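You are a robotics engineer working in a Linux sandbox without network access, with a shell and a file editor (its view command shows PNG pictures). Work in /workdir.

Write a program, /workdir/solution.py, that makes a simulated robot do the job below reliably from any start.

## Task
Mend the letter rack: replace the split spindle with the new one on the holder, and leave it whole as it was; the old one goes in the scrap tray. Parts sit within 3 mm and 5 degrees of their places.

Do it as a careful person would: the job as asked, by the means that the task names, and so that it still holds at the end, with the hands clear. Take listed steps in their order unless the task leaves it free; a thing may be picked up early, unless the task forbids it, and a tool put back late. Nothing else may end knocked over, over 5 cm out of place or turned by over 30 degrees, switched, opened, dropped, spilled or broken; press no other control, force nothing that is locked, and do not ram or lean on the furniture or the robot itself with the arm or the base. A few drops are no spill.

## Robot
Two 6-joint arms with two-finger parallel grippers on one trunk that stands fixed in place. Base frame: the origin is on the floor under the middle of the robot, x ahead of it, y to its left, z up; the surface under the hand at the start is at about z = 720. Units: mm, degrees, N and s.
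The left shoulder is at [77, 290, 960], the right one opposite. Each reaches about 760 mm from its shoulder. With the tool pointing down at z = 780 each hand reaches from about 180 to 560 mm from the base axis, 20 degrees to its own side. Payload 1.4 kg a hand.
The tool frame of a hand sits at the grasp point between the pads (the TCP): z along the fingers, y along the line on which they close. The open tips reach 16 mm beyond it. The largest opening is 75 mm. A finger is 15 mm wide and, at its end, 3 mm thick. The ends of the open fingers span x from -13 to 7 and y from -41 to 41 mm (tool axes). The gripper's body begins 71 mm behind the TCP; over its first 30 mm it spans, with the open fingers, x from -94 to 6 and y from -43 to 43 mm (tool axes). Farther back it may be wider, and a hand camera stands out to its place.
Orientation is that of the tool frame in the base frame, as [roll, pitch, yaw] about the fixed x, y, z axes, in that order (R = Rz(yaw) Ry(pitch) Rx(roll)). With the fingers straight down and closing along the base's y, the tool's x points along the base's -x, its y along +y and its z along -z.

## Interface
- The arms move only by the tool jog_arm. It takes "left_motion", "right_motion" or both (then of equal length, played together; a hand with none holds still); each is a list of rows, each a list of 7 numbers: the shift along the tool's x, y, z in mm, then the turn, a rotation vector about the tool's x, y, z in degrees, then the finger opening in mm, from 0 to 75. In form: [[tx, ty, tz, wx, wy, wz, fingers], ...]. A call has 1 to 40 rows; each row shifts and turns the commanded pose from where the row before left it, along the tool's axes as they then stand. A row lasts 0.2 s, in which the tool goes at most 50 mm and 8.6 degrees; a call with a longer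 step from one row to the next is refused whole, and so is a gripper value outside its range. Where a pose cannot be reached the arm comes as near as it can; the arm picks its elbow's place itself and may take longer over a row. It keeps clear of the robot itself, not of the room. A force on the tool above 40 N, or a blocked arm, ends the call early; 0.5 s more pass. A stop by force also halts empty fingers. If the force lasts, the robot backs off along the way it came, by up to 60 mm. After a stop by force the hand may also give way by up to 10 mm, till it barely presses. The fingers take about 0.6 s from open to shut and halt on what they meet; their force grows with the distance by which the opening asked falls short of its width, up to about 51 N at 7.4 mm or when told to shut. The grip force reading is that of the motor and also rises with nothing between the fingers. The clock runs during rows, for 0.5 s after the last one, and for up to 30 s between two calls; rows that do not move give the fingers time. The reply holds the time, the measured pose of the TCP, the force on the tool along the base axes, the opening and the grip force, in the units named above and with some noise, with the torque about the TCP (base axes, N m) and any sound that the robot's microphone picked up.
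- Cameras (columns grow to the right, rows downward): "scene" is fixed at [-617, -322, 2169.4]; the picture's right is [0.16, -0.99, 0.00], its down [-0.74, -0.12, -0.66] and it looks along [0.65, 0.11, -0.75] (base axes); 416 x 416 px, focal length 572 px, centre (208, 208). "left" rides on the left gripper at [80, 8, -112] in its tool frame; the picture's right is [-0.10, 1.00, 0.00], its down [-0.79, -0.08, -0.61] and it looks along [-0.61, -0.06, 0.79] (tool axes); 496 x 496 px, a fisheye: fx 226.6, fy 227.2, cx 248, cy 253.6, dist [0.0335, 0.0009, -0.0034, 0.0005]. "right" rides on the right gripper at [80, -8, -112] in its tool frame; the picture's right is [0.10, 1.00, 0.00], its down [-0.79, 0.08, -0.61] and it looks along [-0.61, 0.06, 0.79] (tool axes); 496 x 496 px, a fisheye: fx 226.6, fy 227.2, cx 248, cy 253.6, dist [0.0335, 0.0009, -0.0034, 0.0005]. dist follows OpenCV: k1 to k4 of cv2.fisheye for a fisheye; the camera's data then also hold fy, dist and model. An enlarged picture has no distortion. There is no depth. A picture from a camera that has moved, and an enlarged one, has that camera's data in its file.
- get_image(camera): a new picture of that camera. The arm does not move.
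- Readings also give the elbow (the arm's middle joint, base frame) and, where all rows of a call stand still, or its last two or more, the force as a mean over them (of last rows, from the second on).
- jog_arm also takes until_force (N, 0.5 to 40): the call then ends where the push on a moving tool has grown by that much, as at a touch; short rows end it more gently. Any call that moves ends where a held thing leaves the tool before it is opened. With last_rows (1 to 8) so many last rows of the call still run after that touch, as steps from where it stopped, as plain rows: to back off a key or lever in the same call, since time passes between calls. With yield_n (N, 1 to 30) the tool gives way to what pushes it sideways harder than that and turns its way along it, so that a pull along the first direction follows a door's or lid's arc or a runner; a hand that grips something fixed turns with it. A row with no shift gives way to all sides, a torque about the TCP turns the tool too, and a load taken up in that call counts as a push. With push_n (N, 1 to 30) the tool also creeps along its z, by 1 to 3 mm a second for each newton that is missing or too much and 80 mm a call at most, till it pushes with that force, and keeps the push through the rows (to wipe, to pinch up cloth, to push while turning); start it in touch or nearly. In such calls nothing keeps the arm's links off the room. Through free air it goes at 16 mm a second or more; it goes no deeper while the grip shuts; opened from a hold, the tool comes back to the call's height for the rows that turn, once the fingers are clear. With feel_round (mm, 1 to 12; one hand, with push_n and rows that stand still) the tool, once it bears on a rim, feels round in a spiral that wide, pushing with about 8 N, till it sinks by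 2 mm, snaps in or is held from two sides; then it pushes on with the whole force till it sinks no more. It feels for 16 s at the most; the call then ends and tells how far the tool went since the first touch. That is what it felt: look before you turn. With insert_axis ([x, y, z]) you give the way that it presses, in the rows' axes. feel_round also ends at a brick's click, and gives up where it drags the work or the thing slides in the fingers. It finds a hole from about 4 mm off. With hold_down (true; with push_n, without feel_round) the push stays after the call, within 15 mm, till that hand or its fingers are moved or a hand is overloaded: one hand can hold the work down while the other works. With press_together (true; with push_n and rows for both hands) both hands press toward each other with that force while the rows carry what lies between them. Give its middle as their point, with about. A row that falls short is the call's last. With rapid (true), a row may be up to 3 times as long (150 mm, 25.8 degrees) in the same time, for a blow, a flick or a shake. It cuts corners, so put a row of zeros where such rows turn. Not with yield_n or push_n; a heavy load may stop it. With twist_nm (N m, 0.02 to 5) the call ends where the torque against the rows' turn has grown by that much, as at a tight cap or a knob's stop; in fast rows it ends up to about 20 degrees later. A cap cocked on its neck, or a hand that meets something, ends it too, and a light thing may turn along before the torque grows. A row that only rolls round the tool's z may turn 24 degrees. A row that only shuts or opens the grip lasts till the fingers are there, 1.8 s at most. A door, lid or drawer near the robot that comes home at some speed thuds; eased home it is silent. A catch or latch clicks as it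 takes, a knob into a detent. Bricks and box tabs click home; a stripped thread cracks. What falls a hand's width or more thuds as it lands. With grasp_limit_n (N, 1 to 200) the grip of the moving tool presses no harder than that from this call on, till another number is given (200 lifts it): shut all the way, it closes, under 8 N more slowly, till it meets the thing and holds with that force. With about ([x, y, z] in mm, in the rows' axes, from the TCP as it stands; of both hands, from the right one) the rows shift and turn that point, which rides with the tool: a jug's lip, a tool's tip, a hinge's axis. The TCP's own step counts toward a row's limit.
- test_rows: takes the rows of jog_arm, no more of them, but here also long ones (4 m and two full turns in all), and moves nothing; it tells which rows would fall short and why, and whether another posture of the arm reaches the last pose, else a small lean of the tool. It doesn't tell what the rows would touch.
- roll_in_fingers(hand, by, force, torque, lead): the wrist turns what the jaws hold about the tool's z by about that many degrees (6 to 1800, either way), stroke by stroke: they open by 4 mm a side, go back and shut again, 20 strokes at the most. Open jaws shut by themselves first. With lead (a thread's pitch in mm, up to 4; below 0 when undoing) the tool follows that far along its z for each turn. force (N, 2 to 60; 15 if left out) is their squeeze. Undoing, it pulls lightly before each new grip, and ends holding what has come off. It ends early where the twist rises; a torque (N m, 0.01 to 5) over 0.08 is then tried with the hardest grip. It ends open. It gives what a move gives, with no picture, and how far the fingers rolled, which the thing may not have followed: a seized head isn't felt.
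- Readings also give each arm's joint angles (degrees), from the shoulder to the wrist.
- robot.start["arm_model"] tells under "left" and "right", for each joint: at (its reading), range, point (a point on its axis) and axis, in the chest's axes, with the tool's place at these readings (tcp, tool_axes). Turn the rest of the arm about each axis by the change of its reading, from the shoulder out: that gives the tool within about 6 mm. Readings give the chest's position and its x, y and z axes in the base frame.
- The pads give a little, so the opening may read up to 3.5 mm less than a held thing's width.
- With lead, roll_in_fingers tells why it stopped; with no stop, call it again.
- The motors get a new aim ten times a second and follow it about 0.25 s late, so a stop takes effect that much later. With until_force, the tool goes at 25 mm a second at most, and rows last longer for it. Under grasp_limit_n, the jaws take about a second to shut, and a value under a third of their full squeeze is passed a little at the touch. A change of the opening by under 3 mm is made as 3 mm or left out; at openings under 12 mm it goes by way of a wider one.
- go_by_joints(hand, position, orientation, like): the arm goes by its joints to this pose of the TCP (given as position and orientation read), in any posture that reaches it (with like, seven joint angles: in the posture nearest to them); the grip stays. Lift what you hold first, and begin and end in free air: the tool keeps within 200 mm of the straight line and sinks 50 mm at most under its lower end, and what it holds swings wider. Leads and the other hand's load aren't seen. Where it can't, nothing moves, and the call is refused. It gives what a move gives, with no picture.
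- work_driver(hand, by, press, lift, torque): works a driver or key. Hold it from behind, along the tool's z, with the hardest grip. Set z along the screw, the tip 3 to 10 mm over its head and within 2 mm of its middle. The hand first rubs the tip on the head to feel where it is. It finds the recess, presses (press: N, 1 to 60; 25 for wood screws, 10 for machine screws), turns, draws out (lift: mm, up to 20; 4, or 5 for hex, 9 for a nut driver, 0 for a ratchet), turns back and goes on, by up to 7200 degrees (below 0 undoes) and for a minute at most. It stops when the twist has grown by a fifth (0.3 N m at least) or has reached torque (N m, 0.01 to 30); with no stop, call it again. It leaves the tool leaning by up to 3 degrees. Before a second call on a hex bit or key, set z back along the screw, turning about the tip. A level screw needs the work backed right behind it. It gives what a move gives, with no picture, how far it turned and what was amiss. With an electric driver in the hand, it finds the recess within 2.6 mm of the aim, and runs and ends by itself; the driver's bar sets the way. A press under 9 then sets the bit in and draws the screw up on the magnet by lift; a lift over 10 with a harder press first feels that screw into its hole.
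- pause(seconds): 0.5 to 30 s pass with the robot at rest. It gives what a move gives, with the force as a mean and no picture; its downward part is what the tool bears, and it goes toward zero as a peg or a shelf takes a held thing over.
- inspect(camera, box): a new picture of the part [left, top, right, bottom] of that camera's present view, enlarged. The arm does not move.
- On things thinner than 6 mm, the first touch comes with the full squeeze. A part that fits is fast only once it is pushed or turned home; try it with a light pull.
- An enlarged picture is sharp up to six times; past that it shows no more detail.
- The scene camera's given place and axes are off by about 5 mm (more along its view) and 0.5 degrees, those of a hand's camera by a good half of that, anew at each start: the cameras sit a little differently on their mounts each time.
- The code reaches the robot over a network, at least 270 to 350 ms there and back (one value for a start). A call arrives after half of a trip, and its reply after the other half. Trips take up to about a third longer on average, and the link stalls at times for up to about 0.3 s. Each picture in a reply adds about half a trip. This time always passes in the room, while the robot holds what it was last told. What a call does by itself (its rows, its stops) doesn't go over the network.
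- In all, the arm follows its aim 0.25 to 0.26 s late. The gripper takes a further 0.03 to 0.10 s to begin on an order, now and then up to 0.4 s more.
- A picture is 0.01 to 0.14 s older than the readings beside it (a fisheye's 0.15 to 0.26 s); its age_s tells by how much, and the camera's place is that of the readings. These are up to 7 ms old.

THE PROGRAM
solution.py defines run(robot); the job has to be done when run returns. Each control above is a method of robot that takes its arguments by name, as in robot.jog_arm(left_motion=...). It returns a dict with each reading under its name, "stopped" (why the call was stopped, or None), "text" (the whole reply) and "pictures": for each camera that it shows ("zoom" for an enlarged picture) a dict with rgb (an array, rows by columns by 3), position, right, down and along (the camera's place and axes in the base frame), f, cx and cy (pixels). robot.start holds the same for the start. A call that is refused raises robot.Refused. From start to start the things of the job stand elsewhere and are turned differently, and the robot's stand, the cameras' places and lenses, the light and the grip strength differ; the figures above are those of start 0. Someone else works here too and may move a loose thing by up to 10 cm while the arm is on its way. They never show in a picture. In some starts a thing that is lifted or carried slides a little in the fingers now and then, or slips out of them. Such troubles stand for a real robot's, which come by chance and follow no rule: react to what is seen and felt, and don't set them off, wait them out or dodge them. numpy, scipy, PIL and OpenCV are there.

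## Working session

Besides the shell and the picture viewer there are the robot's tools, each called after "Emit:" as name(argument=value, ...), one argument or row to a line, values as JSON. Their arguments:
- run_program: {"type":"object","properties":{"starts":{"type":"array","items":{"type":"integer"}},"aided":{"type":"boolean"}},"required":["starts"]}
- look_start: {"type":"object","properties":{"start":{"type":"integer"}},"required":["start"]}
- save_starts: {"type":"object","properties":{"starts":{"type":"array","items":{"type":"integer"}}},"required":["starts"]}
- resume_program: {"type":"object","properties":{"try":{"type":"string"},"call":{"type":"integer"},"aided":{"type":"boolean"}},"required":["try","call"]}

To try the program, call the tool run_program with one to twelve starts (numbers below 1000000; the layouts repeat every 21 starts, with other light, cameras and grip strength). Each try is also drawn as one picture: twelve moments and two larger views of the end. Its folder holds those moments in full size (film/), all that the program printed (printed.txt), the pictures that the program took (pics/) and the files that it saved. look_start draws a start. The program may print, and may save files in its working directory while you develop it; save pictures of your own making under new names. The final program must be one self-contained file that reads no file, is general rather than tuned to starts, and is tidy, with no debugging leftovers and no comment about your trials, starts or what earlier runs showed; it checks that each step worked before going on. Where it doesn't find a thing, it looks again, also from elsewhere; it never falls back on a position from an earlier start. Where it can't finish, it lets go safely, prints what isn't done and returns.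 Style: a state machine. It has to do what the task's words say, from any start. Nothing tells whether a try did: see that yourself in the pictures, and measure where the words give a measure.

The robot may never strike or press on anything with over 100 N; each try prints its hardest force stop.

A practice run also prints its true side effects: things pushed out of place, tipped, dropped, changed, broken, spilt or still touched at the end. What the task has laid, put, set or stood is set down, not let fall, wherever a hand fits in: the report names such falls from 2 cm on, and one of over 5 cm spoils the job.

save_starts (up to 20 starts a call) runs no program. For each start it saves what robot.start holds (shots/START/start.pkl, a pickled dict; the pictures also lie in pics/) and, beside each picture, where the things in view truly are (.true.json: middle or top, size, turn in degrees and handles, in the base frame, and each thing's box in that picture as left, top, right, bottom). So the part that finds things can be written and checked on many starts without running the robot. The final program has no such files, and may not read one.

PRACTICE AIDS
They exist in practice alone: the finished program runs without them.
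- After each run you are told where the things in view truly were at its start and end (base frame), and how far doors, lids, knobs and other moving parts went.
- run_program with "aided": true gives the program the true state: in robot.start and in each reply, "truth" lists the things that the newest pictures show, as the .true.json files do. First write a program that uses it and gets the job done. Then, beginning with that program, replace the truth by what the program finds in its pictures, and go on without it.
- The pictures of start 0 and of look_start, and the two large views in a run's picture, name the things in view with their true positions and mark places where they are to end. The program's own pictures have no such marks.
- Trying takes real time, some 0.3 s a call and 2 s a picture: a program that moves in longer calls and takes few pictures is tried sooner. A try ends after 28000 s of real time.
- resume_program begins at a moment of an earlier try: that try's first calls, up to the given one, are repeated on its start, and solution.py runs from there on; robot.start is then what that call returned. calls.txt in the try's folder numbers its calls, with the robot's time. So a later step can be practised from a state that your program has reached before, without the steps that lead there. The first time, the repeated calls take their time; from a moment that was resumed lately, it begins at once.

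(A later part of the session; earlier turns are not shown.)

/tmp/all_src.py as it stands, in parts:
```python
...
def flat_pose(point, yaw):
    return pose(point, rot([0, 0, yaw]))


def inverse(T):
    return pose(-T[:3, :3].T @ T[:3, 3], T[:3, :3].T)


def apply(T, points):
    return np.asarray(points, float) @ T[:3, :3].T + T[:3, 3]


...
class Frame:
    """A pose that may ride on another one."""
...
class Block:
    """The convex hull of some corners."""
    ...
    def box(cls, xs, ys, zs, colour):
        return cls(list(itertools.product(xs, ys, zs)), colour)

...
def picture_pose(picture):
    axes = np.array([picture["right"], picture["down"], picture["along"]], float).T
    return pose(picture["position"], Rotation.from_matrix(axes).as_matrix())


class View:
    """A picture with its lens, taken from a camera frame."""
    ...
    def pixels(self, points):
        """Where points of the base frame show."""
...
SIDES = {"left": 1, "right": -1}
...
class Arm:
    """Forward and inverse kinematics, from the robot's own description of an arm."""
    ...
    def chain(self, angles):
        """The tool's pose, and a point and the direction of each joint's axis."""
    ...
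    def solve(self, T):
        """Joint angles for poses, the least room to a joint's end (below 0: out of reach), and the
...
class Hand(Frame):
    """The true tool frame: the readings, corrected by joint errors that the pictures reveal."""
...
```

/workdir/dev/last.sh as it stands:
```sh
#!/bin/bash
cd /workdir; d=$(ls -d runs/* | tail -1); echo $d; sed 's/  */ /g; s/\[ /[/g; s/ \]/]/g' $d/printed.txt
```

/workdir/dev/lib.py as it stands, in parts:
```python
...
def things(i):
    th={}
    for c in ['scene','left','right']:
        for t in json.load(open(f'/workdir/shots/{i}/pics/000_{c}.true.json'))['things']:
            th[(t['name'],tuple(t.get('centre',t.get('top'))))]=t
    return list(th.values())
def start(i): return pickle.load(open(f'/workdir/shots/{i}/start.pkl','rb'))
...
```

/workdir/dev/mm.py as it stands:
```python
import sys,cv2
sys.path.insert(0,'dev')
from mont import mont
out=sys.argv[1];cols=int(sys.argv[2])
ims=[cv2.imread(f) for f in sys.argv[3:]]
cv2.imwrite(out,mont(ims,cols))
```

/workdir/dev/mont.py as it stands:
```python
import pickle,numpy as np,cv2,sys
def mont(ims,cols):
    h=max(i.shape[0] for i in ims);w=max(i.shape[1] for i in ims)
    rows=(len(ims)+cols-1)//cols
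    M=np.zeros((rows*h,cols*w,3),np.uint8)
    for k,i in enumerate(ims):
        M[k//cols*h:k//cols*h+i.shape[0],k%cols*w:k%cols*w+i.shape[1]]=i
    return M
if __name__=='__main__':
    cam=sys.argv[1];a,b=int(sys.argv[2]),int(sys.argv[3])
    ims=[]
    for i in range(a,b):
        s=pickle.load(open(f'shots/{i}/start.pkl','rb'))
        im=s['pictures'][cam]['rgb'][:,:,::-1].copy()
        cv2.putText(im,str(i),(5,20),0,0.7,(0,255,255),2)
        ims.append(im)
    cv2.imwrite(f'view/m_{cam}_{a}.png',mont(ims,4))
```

View /workdir/view/a.png

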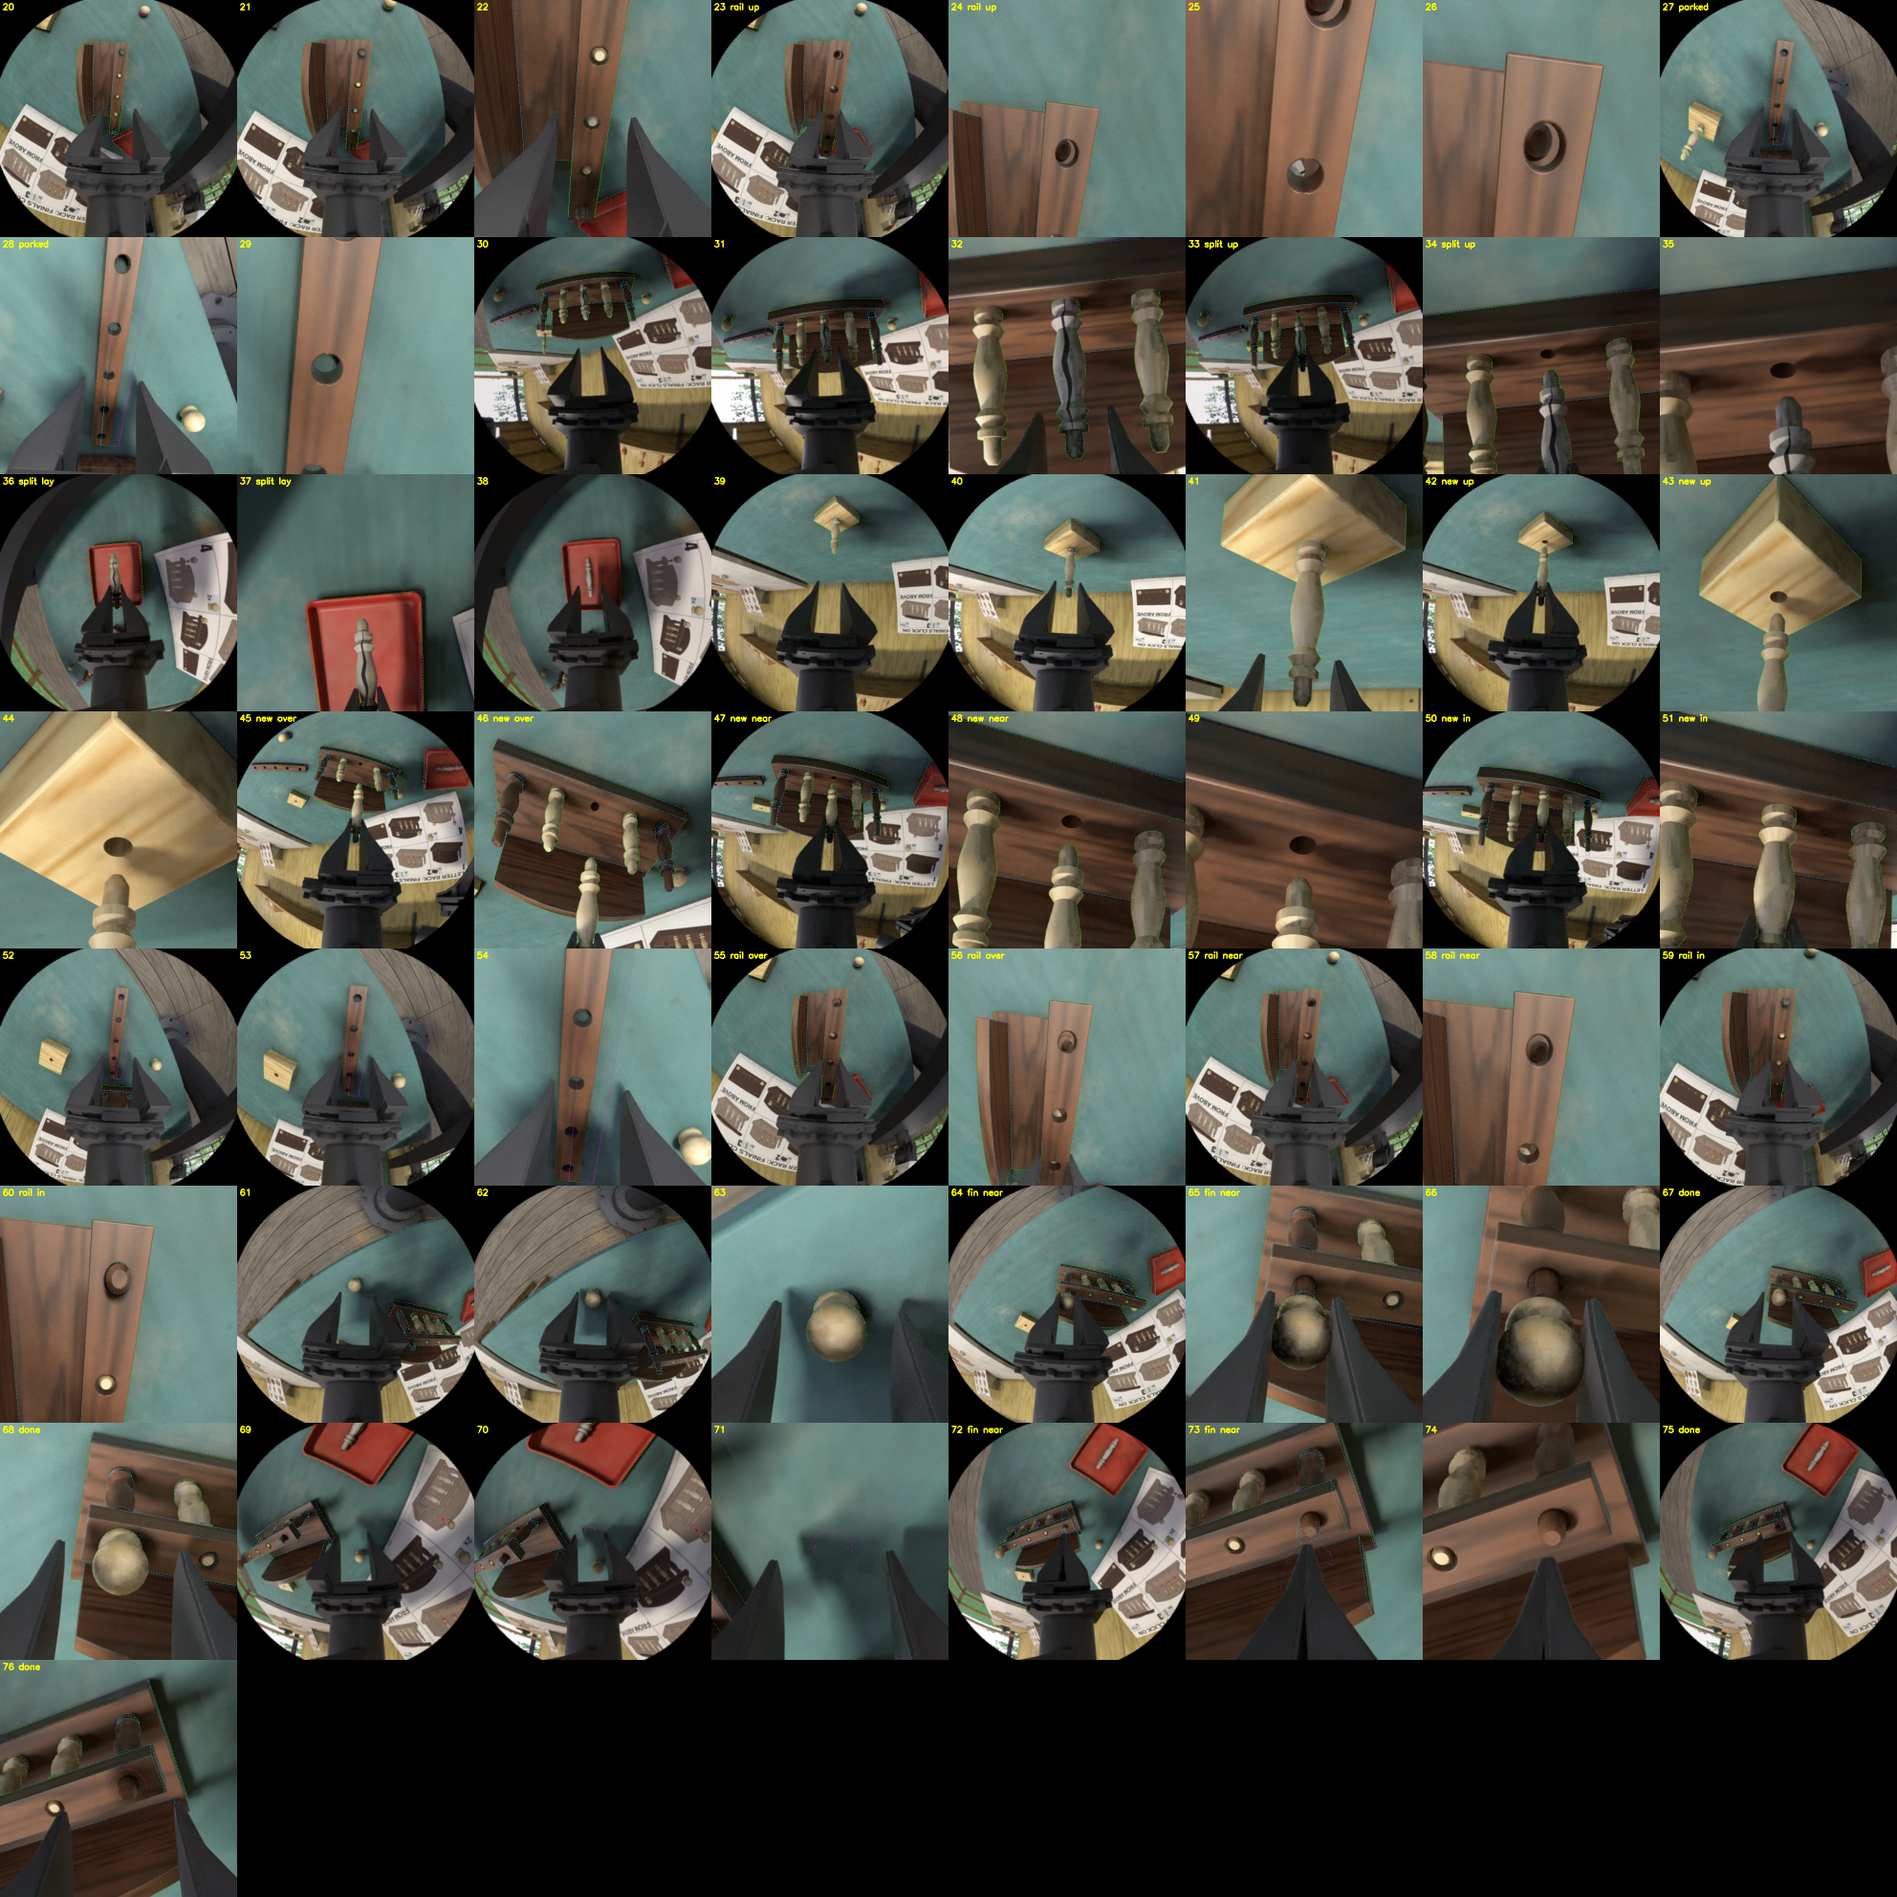

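```bash
cd /workdir && dev/last.sh | cut -c1-200 | sed -n '95,112p'; python3 dev/mm.py view/a.png 3 runs/013_start13/o0{27,28,54}.png
```

```text
 TRUE spindle [170.4 180.8 52.] 0 -22.0
 TRUE spindle [37.1 -0.2 48.] 0 -85.0
 TRUE top rail [-0. 0. 122.] 0 -85.0
 TRUE split spindle [-0. 0. 48.] 0 -85.0
 r t148 at [0.9 0. 150.3] lag [-1.4 -1.4 -3.3] 0.3 F [-0.8 -0.9 -0.6] gap 19.4 51.0 
 r t151 at [215.3 43.2 140.2] lag [-2.4 -0.5 -4.4] 0.4 F [1.6 1.2 -0.9] gap 19.4 50.7 
 r t152 at [215.2 46.3 27.4] lag [0.6 0. 2.8] 0.3 F [0.3 -0.1 1.9] gap 19.4 51.3 
 park off [0.1 0.5 10.3] lag [0.6 0.4 2.8] F [0.6 -0.4 0.6] gap 19.4
 park off [-0.6 0. 7.2] lag [-0. 0.4 2.2] F [-4.1 -0.7 0.2] gap 19.4
 park off [-1.2 -0.8 3.8] lag [-0.9 -0.5 1.3] F [0.9 1. -1.3] gap 19.4
 park off [-0.5 0.1 0.5] lag [-1.1 -0.2 0.5] F [-2.6 -0.2 -0.4] gap 19.4
 park off [-0.4 -0.1 0.2] lag [-1. -0.3 2.7] F [-0.7 0.4 2.2] gap 19.4
 park off [-0.4 -0.1 0.1] lag [-1. -0.3 5.1] F [-0.9 0.1 3.1] gap 19.4
 park off [-0.3 -0.2 0.1] lag [-0.9 -0.5 7.6] F [-2.4 -0.5 3.3] gap 19.4
 park off [-0.5 -0.4 -0.2] lag [-1.1 -0.6 9.8] F [-5.1 -1.1 5.5] gap 19.4
 r t162 at [215.7 38.5 15.5] lag [-7.7 -1.4 10.8] 2.0 F [-3.3 0. 4.2] gap 39.9 0.0 
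 r t164 at [215.1 43.2 40.2] lag [-3.2 -0.4 -4.6] 0.8 F [0.1 0. -1.3] gap 40.3 0.0 
look parked r [1. 1.2 1.1] [-1.2 0.6 -0.9 1.5 -2.8 -2.2] rack [425.9 5.8] -85.0 rack 0.0 rail 0.0 sp-1 0.0 sp0 0.0 sp1 0.0 fin-1 0.0 fin1 0.8 holder 0.8 new 0.8 tray 0.0
```

View /workdir/view/a.png

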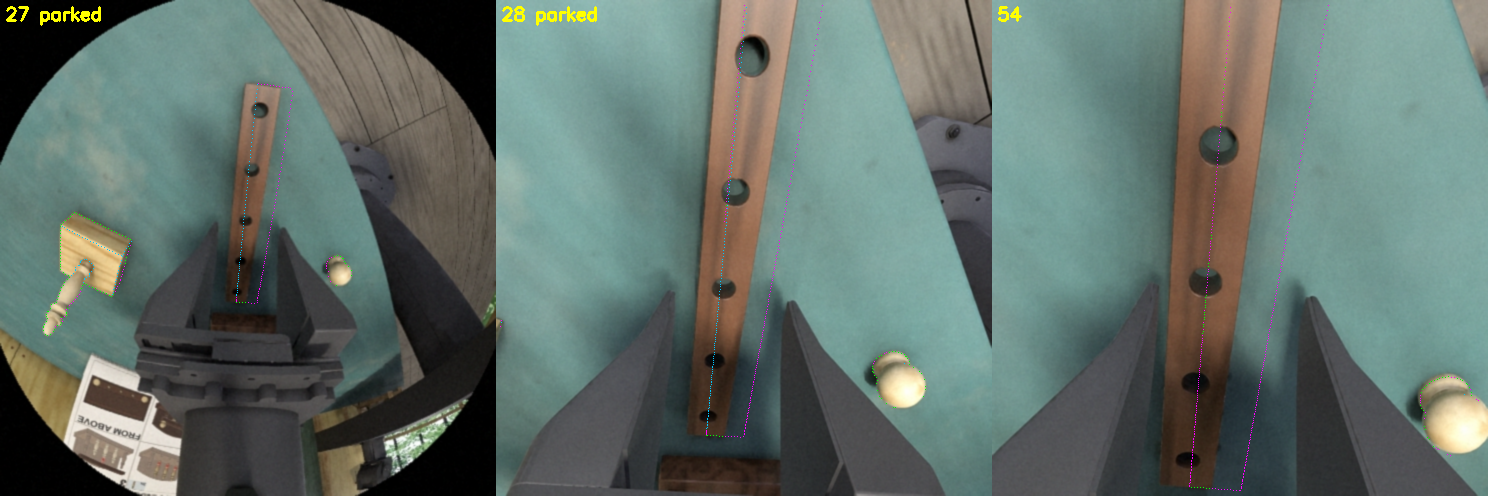

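```bash
cd /workdir
python3 - <<'EOF'
import cv2,glob,sys,pickle
sys.path.insert(0,'/workdir/dev')
from mont import mont
ims=[]
for i in range(21):
    s=pickle.load(open(f'/workdir/shots/{i}/start.pkl','rb'))
    im=cv2.resize(s['pictures']['scene']['rgb'][:,:,::-1],(320,320),interpolation=cv2.INTER_AREA)
    cv2.putText(im,str(i),(5,20),0,0.7,(0,255,255),2);ims.append(im)
cv2.imwrite('/workdir/view/a.png',mont(ims,6))
EOF
```

```text
(no output)
```

View /workdir/view/a.png

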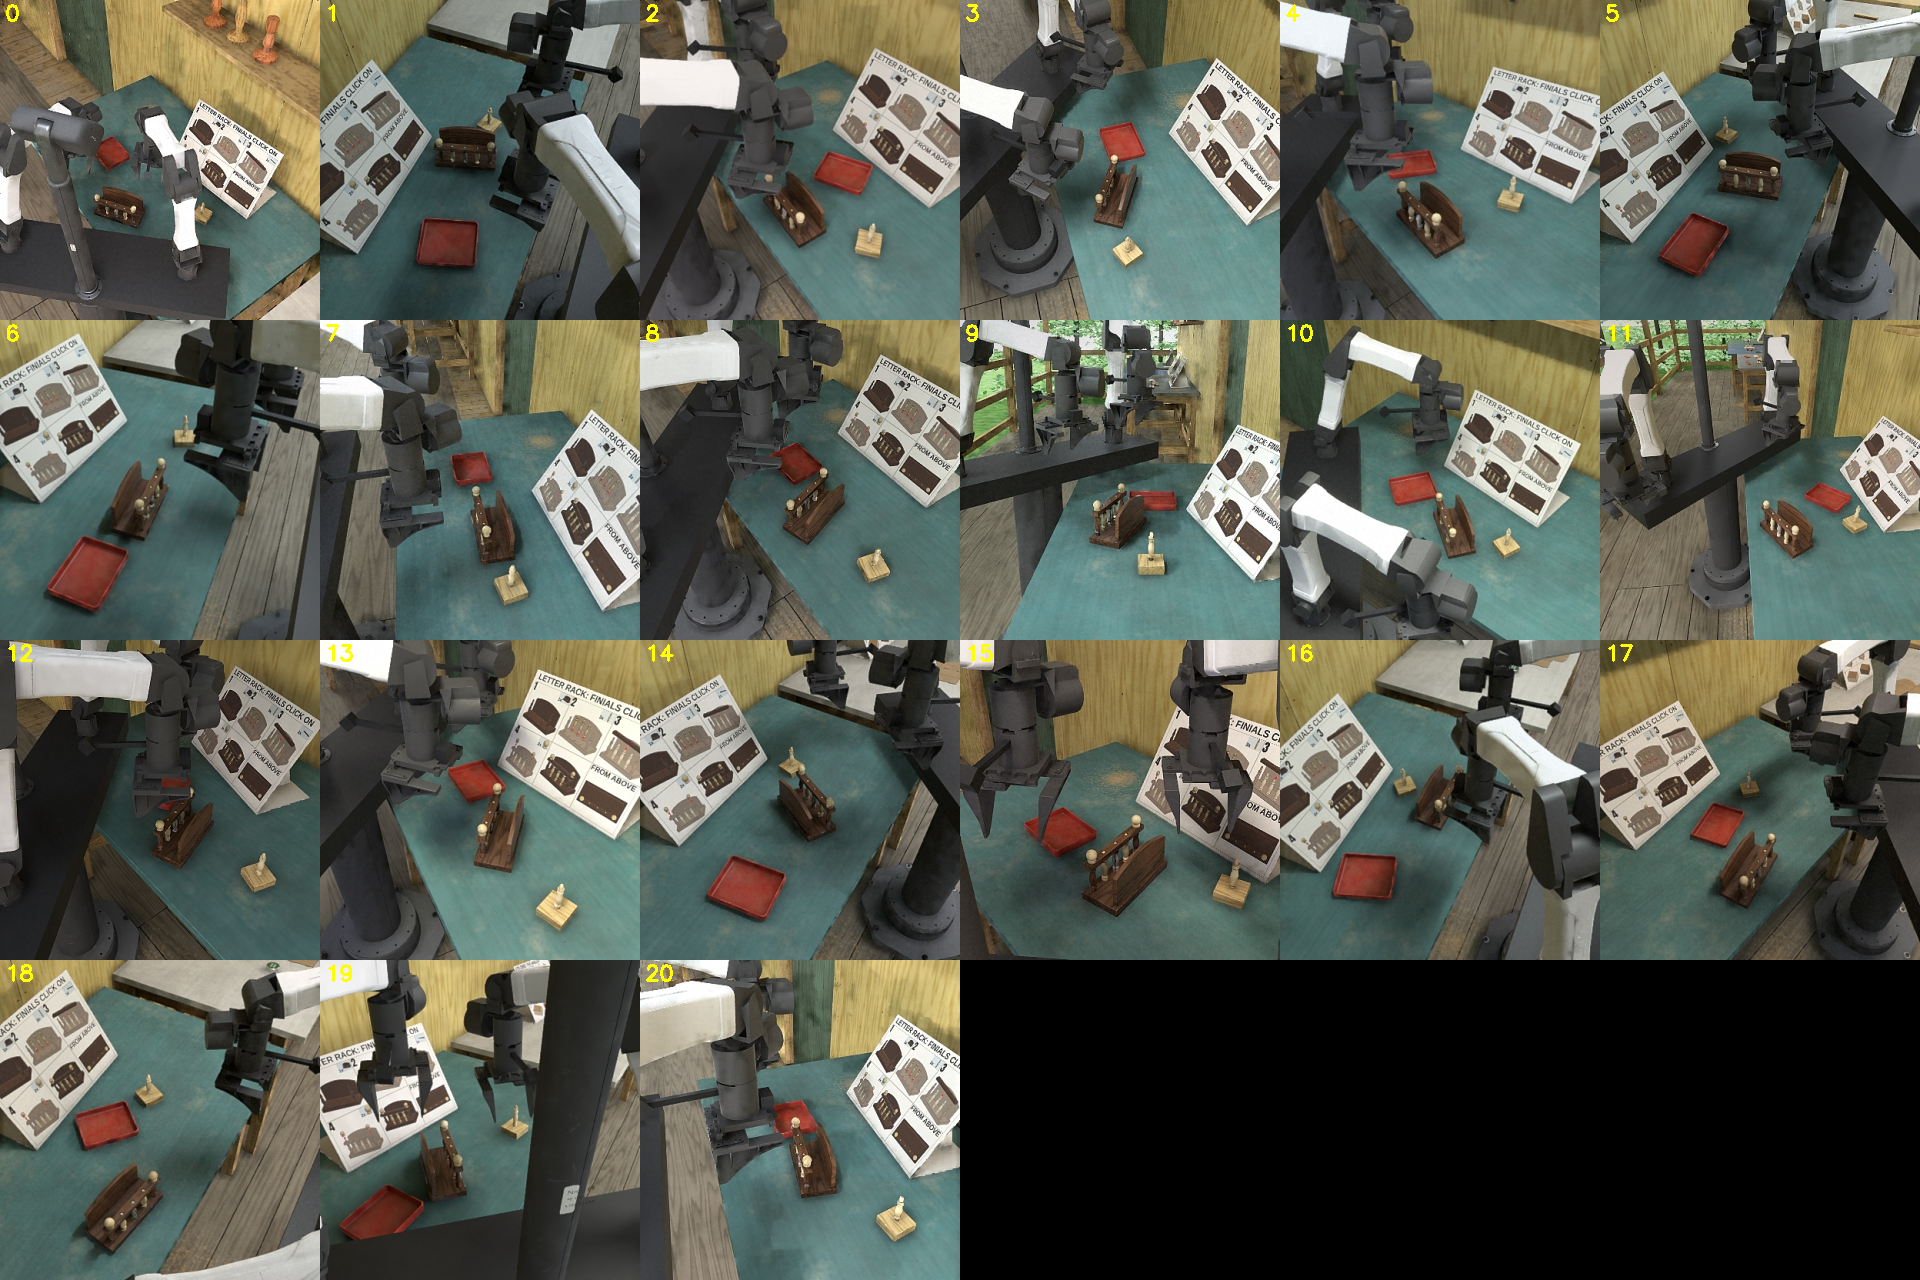

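```bash
cd /workdir && cat dev/shapefit.py | head -60; cat > dev/t_leaf.py <<'EOF'
from lib import *
ims=[]
for i in (0,4,10,20,14,9):
    s=start(i);t=[t for t in things(i) if 'leaflet' in t['name']][0]
    T=flat_pose([*t['centre'][:2],720],t['yaw']);v=View(s['pictures']['scene'],Frame(picture_pose(s['pictures']['scene'])))
    im=cv2.resize(s['pictures']['scene']['rgb'][:,:,::-1],None,fx=1.5,fy=1.5,interpolation=cv2.INTER_CUBIC).copy()
    def line(a,b,c):
        p=(v.pixels(apply(T,[a,b]))+.5)*1.5-.5;cv2.line(im,tuple(np.int32(p[0]*16)),tuple(np.int32(p[1]*16)),c,1,cv2.LINE_AA,4)
    for x in (-210,210):
        line((x,-96,0),(x,96,0),(0,0,255));line((x,-96,0),(x,57,265),(0,0,255));line((x,0,265),(x,96,265),(255,0,0))
    line((-210,-96,0),(210,-96,0),(0,0,255));line((-210,57,265),(210,57,265),(0,0,255))
    ims.append(im)
cv2.imwrite('/workdir/view/a.png',mont(ims,3))
s=start(0);print(s['arm_model']['left']['range']);a=Arm(s,'left');print({k:v for k,v in vars(a).items() if k in('base','offset','upper','fore','link','wrist')})
EOF
cd dev && python3 t_leaf.py
```

```text
from lib import *
def nearest(pieces,P):
    A=pieces[:,0];D=pieces[:,1]-A
    t=np.clip(((P[:,None]-A)*D).sum(-1)/np.maximum((D*D).sum(-1),1e-9),0,1)
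    Q=A+t[...,None]*D;k=norm(Q-P[:,None]).argmin(1)
    return Q[np.arange(len(P)),k]
def shapefit(par,sig,build,groups,frees,reaches=(3,2,1.5,1,1,0.8)):
    """build(par)->{kind:solids}; groups: list of (views,bodies,hiding); body.kind"""
    names=list(sig);p0=dict(par)
    allb={id(b):b for _,bs,hs in groups for b in list(bs)+list(hs)}.values()
    for reach in reaches:
        S=build(par)
        for b in allb:
            if getattr(b,'kind',None) in S:b.solids=S[b.kind]
        E=[Edges(v,b,list(bs)+list(hs)) for vs,bs,hs in groups for v in vs for b in bs]
        E=[e for e in E if len(e.points)]
        for e in E:e.search(reach)
        r=np.concatenate([e.misses() for e in E]);w=np.concatenate([e.weight for e in E]);sc=np.concatenate([e.scale for e in E])
        J=[];pr=[]
        for n in names:
            q=dict(par);q[n]+=0.01;S2=build(q);col=[]
            for e in E:
                k=getattr(e.body,'kind',None)
                if k not in S2: col.append(np.zeros(len(e.points)));continue
                eye=apply(inverse(e.body.world),e.view.camera.point)
                old=e.points;m0=e.misses()
                e.points=nearest(np.concatenate([s.outline(eye) for s in S2[k]]),old)
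                d=(e.misses()-m0)/0.01;d[norm(e.points-old)>0.2]=0;e.points=old;col.append(d)
            J.append(np.concatenate(col)*sig[n]);pr.append((par[n]-p0[n])/sig[n])
        slots=[(f,i,s) for f,sp in frees.items() for i,s in enumerate(sp) if s>0]
        def bump(f,i,d):
            c=np.zeros(6);c[i]=d;f.local=f.local@pose(c[:3],rot(c[3:]))
        for f,i,s in slots:
            old=f.local;bump(f,i,1e-3);J.append((np.concatenate([e.misses() for e in E])-r)/1e-3*s);f.local=old
            if not hasattr(f,'acc'):f.acc=np.zeros(6)
            pr.append(f.acc[i]/s)
        J=np.array(J).T;pr=np.array(pr);x=np.zeros(len(pr))
        for it in range(8):
            o=(r+J@x)/np.maximum(0.4*reach*sc,0.6);W=w/(1+o*o)**2/np.hypot(1,0.3*sc)**2
            H=J.T*W@J+np.eye(len(x));x=-np.linalg.solve(H,J.T*W@r+pr)
        for n,d in zip(names,x):par[n]+=d*sig[n]
        for (f,i,s),d in zip(slots,x[len(names):]):bump(f,i,d*s);f.acc[i]+=d*s
    sd=np.sqrt(np.diag(np.linalg.inv(H)))
    print(' '.join('%s=%.2f(%.2f)'%(n,par[n],sd[k]*sig[n]) for k,n in enumerate(names)))
    S=build(par)
    for b in allb:
        if getattr(b,'kind',None) in S:b.solids=S[b.kind]
    E=[Edges(v,b,list(bs)+list(hs)) for vs,bs,hs in groups for v in vs for b in bs]
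    E=[e for e in E if len(e.points)]
    for e in E:e.search(1)
    return ETraceback (most recent call last):
  File "/workdir/dev/t_leaf.py", line 4, in <module>
    s=start(i);t=[t for t in things(i) if 'leaflet' in t['name']][0]
                 ~~~~~~~~~~~~~~~~~~~~~~~~~~~~~~~~~~~~~~~~~~~~~~~~^^^
IndexError: list index out of range
```

View /workdir/view/a.png

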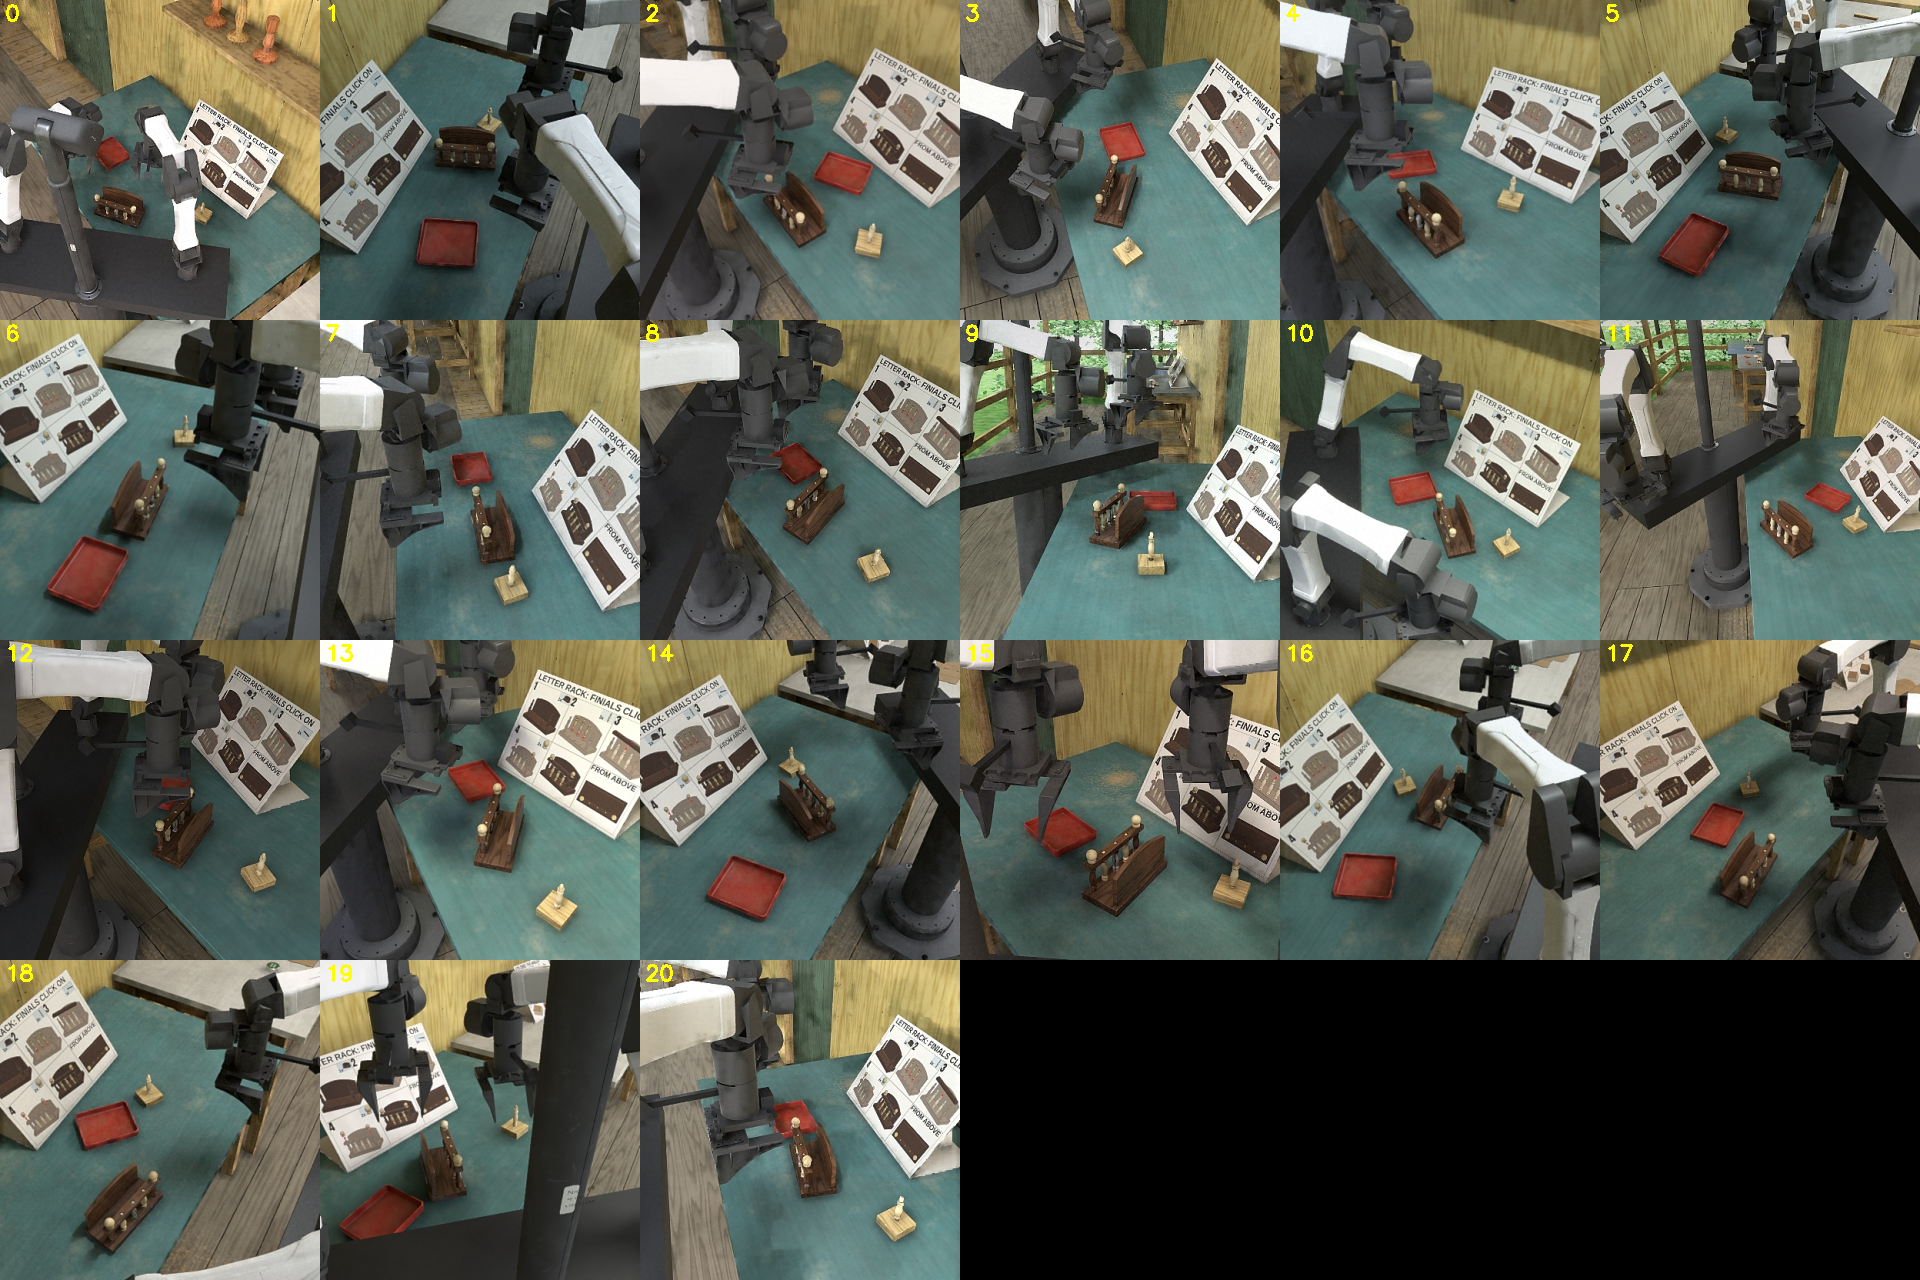

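```bash
cd /workdir/dev && python3 - <<'EOF'
from lib import *
for l in range(21):
    out={}
    for i in (l,l+21):
        if i<40:
            for t in things(i):
                if t['name'] in('letter rack leaflet','scrap tray'):out.setdefault(t['name'][:7],[]).append((i,t['centre'][:2],t['yaw']))
    print(l,out)
EOF
sed -i 's/for i in (0,4,10,20,14,9):/for i in [i for i in range(40) if any("leaflet" in t["name"] for t in things(i))][:3]:/' t_leaf.py && python3 t_leaf.py
```

```text
0 {'scrap t': [(0, [629.0, 106.0], -135.0), (21, [629.0, 106.0], -135.0)], 'letter ': [(0, [587.0, -391.0], -127.0), (21, [587.0, -391.0], -127.0)]}
1 {'scrap t': [(1, [471.0, 80.0], -161.0), (22, [471.0, 80.0], -160.0)]}
2 {'scrap t': [(2, [520.0, 165.0], -16.0), (23, [520.0, 166.0], -16.0)]}
3 {'scrap t': [(3, [389.0, 205.0], -45.0), (24, [389.0, 205.0], -45.0)]}
4 {'scrap t': [(4, [348.0, 181.0], -161.0), (25, [348.0, 181.0], -161.0)]}
5 {'scrap t': [(5, [629.0, 106.0], -135.0), (26, [629.0, 106.0], -135.0)], 'letter ': [(5, [709.0, -170.0], -133.0)]}
6 {'scrap t': [(6, [570.0, 270.0], -90.0), (27, [570.0, 270.0], -90.0)]}
7 {'scrap t': [(7, [520.0, 320.0], -90.0)]}
8 {'scrap t': [(8, [318.0, 205.0], -45.0), (29, [318.0, 205.0], -45.0)], 'letter ': [(8, [657.0, 304.0], -48.0), (29, [658.0, 304.0], -48.0)]}
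9 {'scrap t': [(9, [344.0, 218.0], -134.0), (30, [344.0, 218.0], -134.0)], 'letter ': [(9, [685.0, 239.0], -29.0), (30, [686.0, 239.0], -29.0)]}
10 {'scrap t': [(10, [334.0, 221.0], 9.0), (31, [334.0, 221.0], 9.0)], 'letter ': [(10, [665.0, 224.0], -52.0), (31, [665.0, 224.0], -52.0)]}
11 {'scrap t': [(11, [477.0, 164.0], -2.0), (32, [477.0, 164.0], -2.0)]}
12 {'scrap t': [(12, [312.0, 196.0], 69.0), (33, [312.0, 196.0], 69.0)], 'letter ': [(12, [569.0, 350.0], -61.0), (33, [569.0, 350.0], -61.0)]}
13 {'scrap t': [(13, [318.0, 205.0], -45.0), (34, [318.0, 205.0], -45.0)], 'letter ': [(13, [581.0, 289.0], -29.0), (34, [581.0, 289.0], -29.0)]}
14 {'letter ': [(14, [784.0, -228.0], -132.0)], 'scrap t': [(35, [687.0, 151.0], -34.0)]}
15 {'letter ': [(15, [708.0, -282.0], -137.0)], 'scrap t': [(15, [629.0, 106.0], -135.0), (36, [629.0, 106.0], -135.0)]}
16 {'scrap t': [(16, [558.0, 193.0], -158.0), (37, [558.0, 193.0], -158.0)]}
17 {'scrap t': [(17, [624.0, -56.0], 66.0), (38, [624.0, -57.0], 66.0)]}
18 {}
19 {'scrap t': [(19, [318.0, 205.0], -45.0)], 'letter ': [(19, [698.0, 182.0], -54.0)]}
20 {'scrap t': [(20, [520.0, 370.0], -90.0)]}
[[-148.0, 173.0], [-88.0, 118.0], [0.0, 0.0], [2.0, 175.0], [-88.0, 88.0], [2.0, 178.0], [-118.0, 118.0]]
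{'base': array([ 60.1, 300.1, 960. ]), 'offset': np.float64(20.014178670484846), 'upper': np.float64(263.9673070046756), 'fore': array([245.02,  60.03]), 'link': np.float64(73.96205684034544), 'wrist': array([ -44.  ,    0.03, -166.27])}
```

View /workdir/view/a.png

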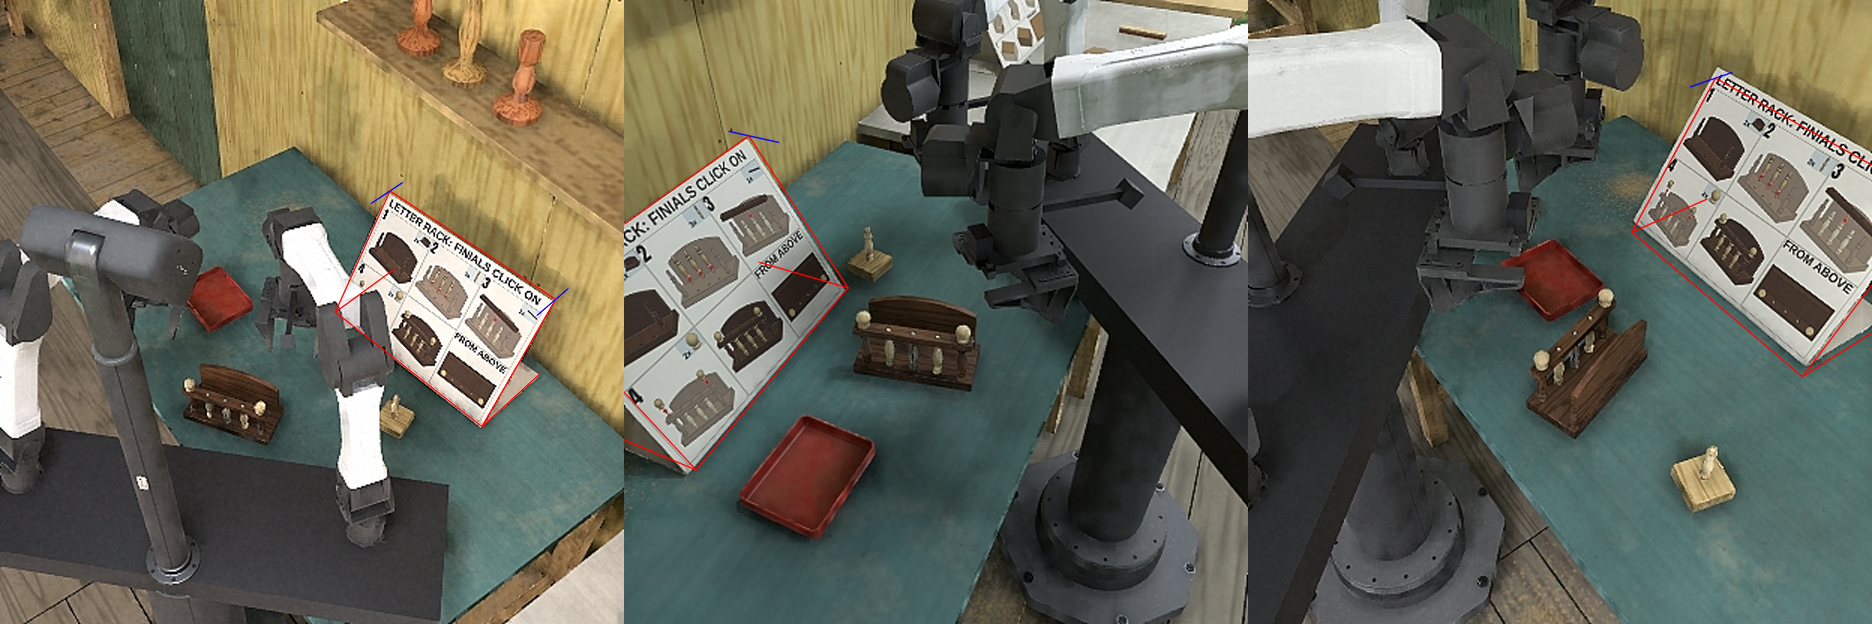

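```bash
cd /workdir && cp -r src src_v1 && cat > dev/t_beam.py <<'EOF'
from lib import *
ims=[]
for i in (0,9,11):
    s=start(i);v=View(s['pictures']['scene'],Frame(picture_pose(s['pictures']['scene'])))
    im=cv2.resize(s['pictures']['scene']['rgb'][:,:,::-1],None,fx=1.5,fy=1.5,interpolation=cv2.INTER_CUBIC).copy()
    def line(a,b,c):
        p=(v.pixels(np.array([a,b],float))+.5)*1.5-.5;cv2.line(im,tuple(np.int32(p[0]*16)),tuple(np.int32(p[1]*16)),c,1,cv2.LINE_AA,4)
    for a,b in Block.box((-100,140),(-420,420),(853,893),0).edges:line(a,b,(0,0,255))
    line((0,0,893),(0,0,1500),(0,255,0))
    for n in SIDES:
        h=Hand(s,n);_,_,J=h.arm.solve(h.world);ax=h.arm.chain(h.angles)[2]
        C=[(J[0],45),(J[1],42),(J[2],40),(J[2]+55*ax[4]*np.sign(ax[4][0]),35),(apply(h.world,[-44,0,-120]),32),(apply(h.world,[80,8*SIDES[n],-115]),18),((J[0]+J[1])/2,38)]
        for c,r in C:
            p=(v.pixels(c)+.5)*1.5-.5;cv2.circle(im,tuple(np.int32(p)),int(1.5*r*v.focal[0]/apply(inverse(v.camera.world),c)[2]),(0,255,255),1)
    ims.append(im)
for i in (8,13,4):
    s=start(i);v=View(s['pictures']['scene'],Frame(picture_pose(s['pictures']['scene'])))
    im=cv2.resize(np.uint8(255*(s['pictures']['scene']['rgb'][:260,:260,::-1]/255.)**.6),None,fx=2.4,fy=2.4,interpolation=cv2.INTER_CUBIC).copy()
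    for n in SIDES:
        h=Hand(s,n);_,_,J=h.arm.solve(h.world);ax=h.arm.chain(h.angles)[2]
        C=[(J[0],45),(J[1],42),(J[2],40),(J[2]+55*ax[4]*np.sign(ax[4][0]),35),(apply(h.world,[-44,0,-120]),32),(apply(h.world,[80,8*SIDES[n],-115]),18),((J[0]+J[1])/2,38)]
        for c,r in C:
            p=(v.pixels(c)+.5)*2.4-.5;cv2.circle(im,tuple(np.int32(p)),int(2.4*r*v.focal[0]/apply(inverse(v.camera.world),c)[2]),(0,255,255),1)
    ims.append(im)
cv2.imwrite('/workdir/view/a.png',mont(ims,3))
EOF
cd dev && python3 t_beam.py
```

```text
(no output)
```

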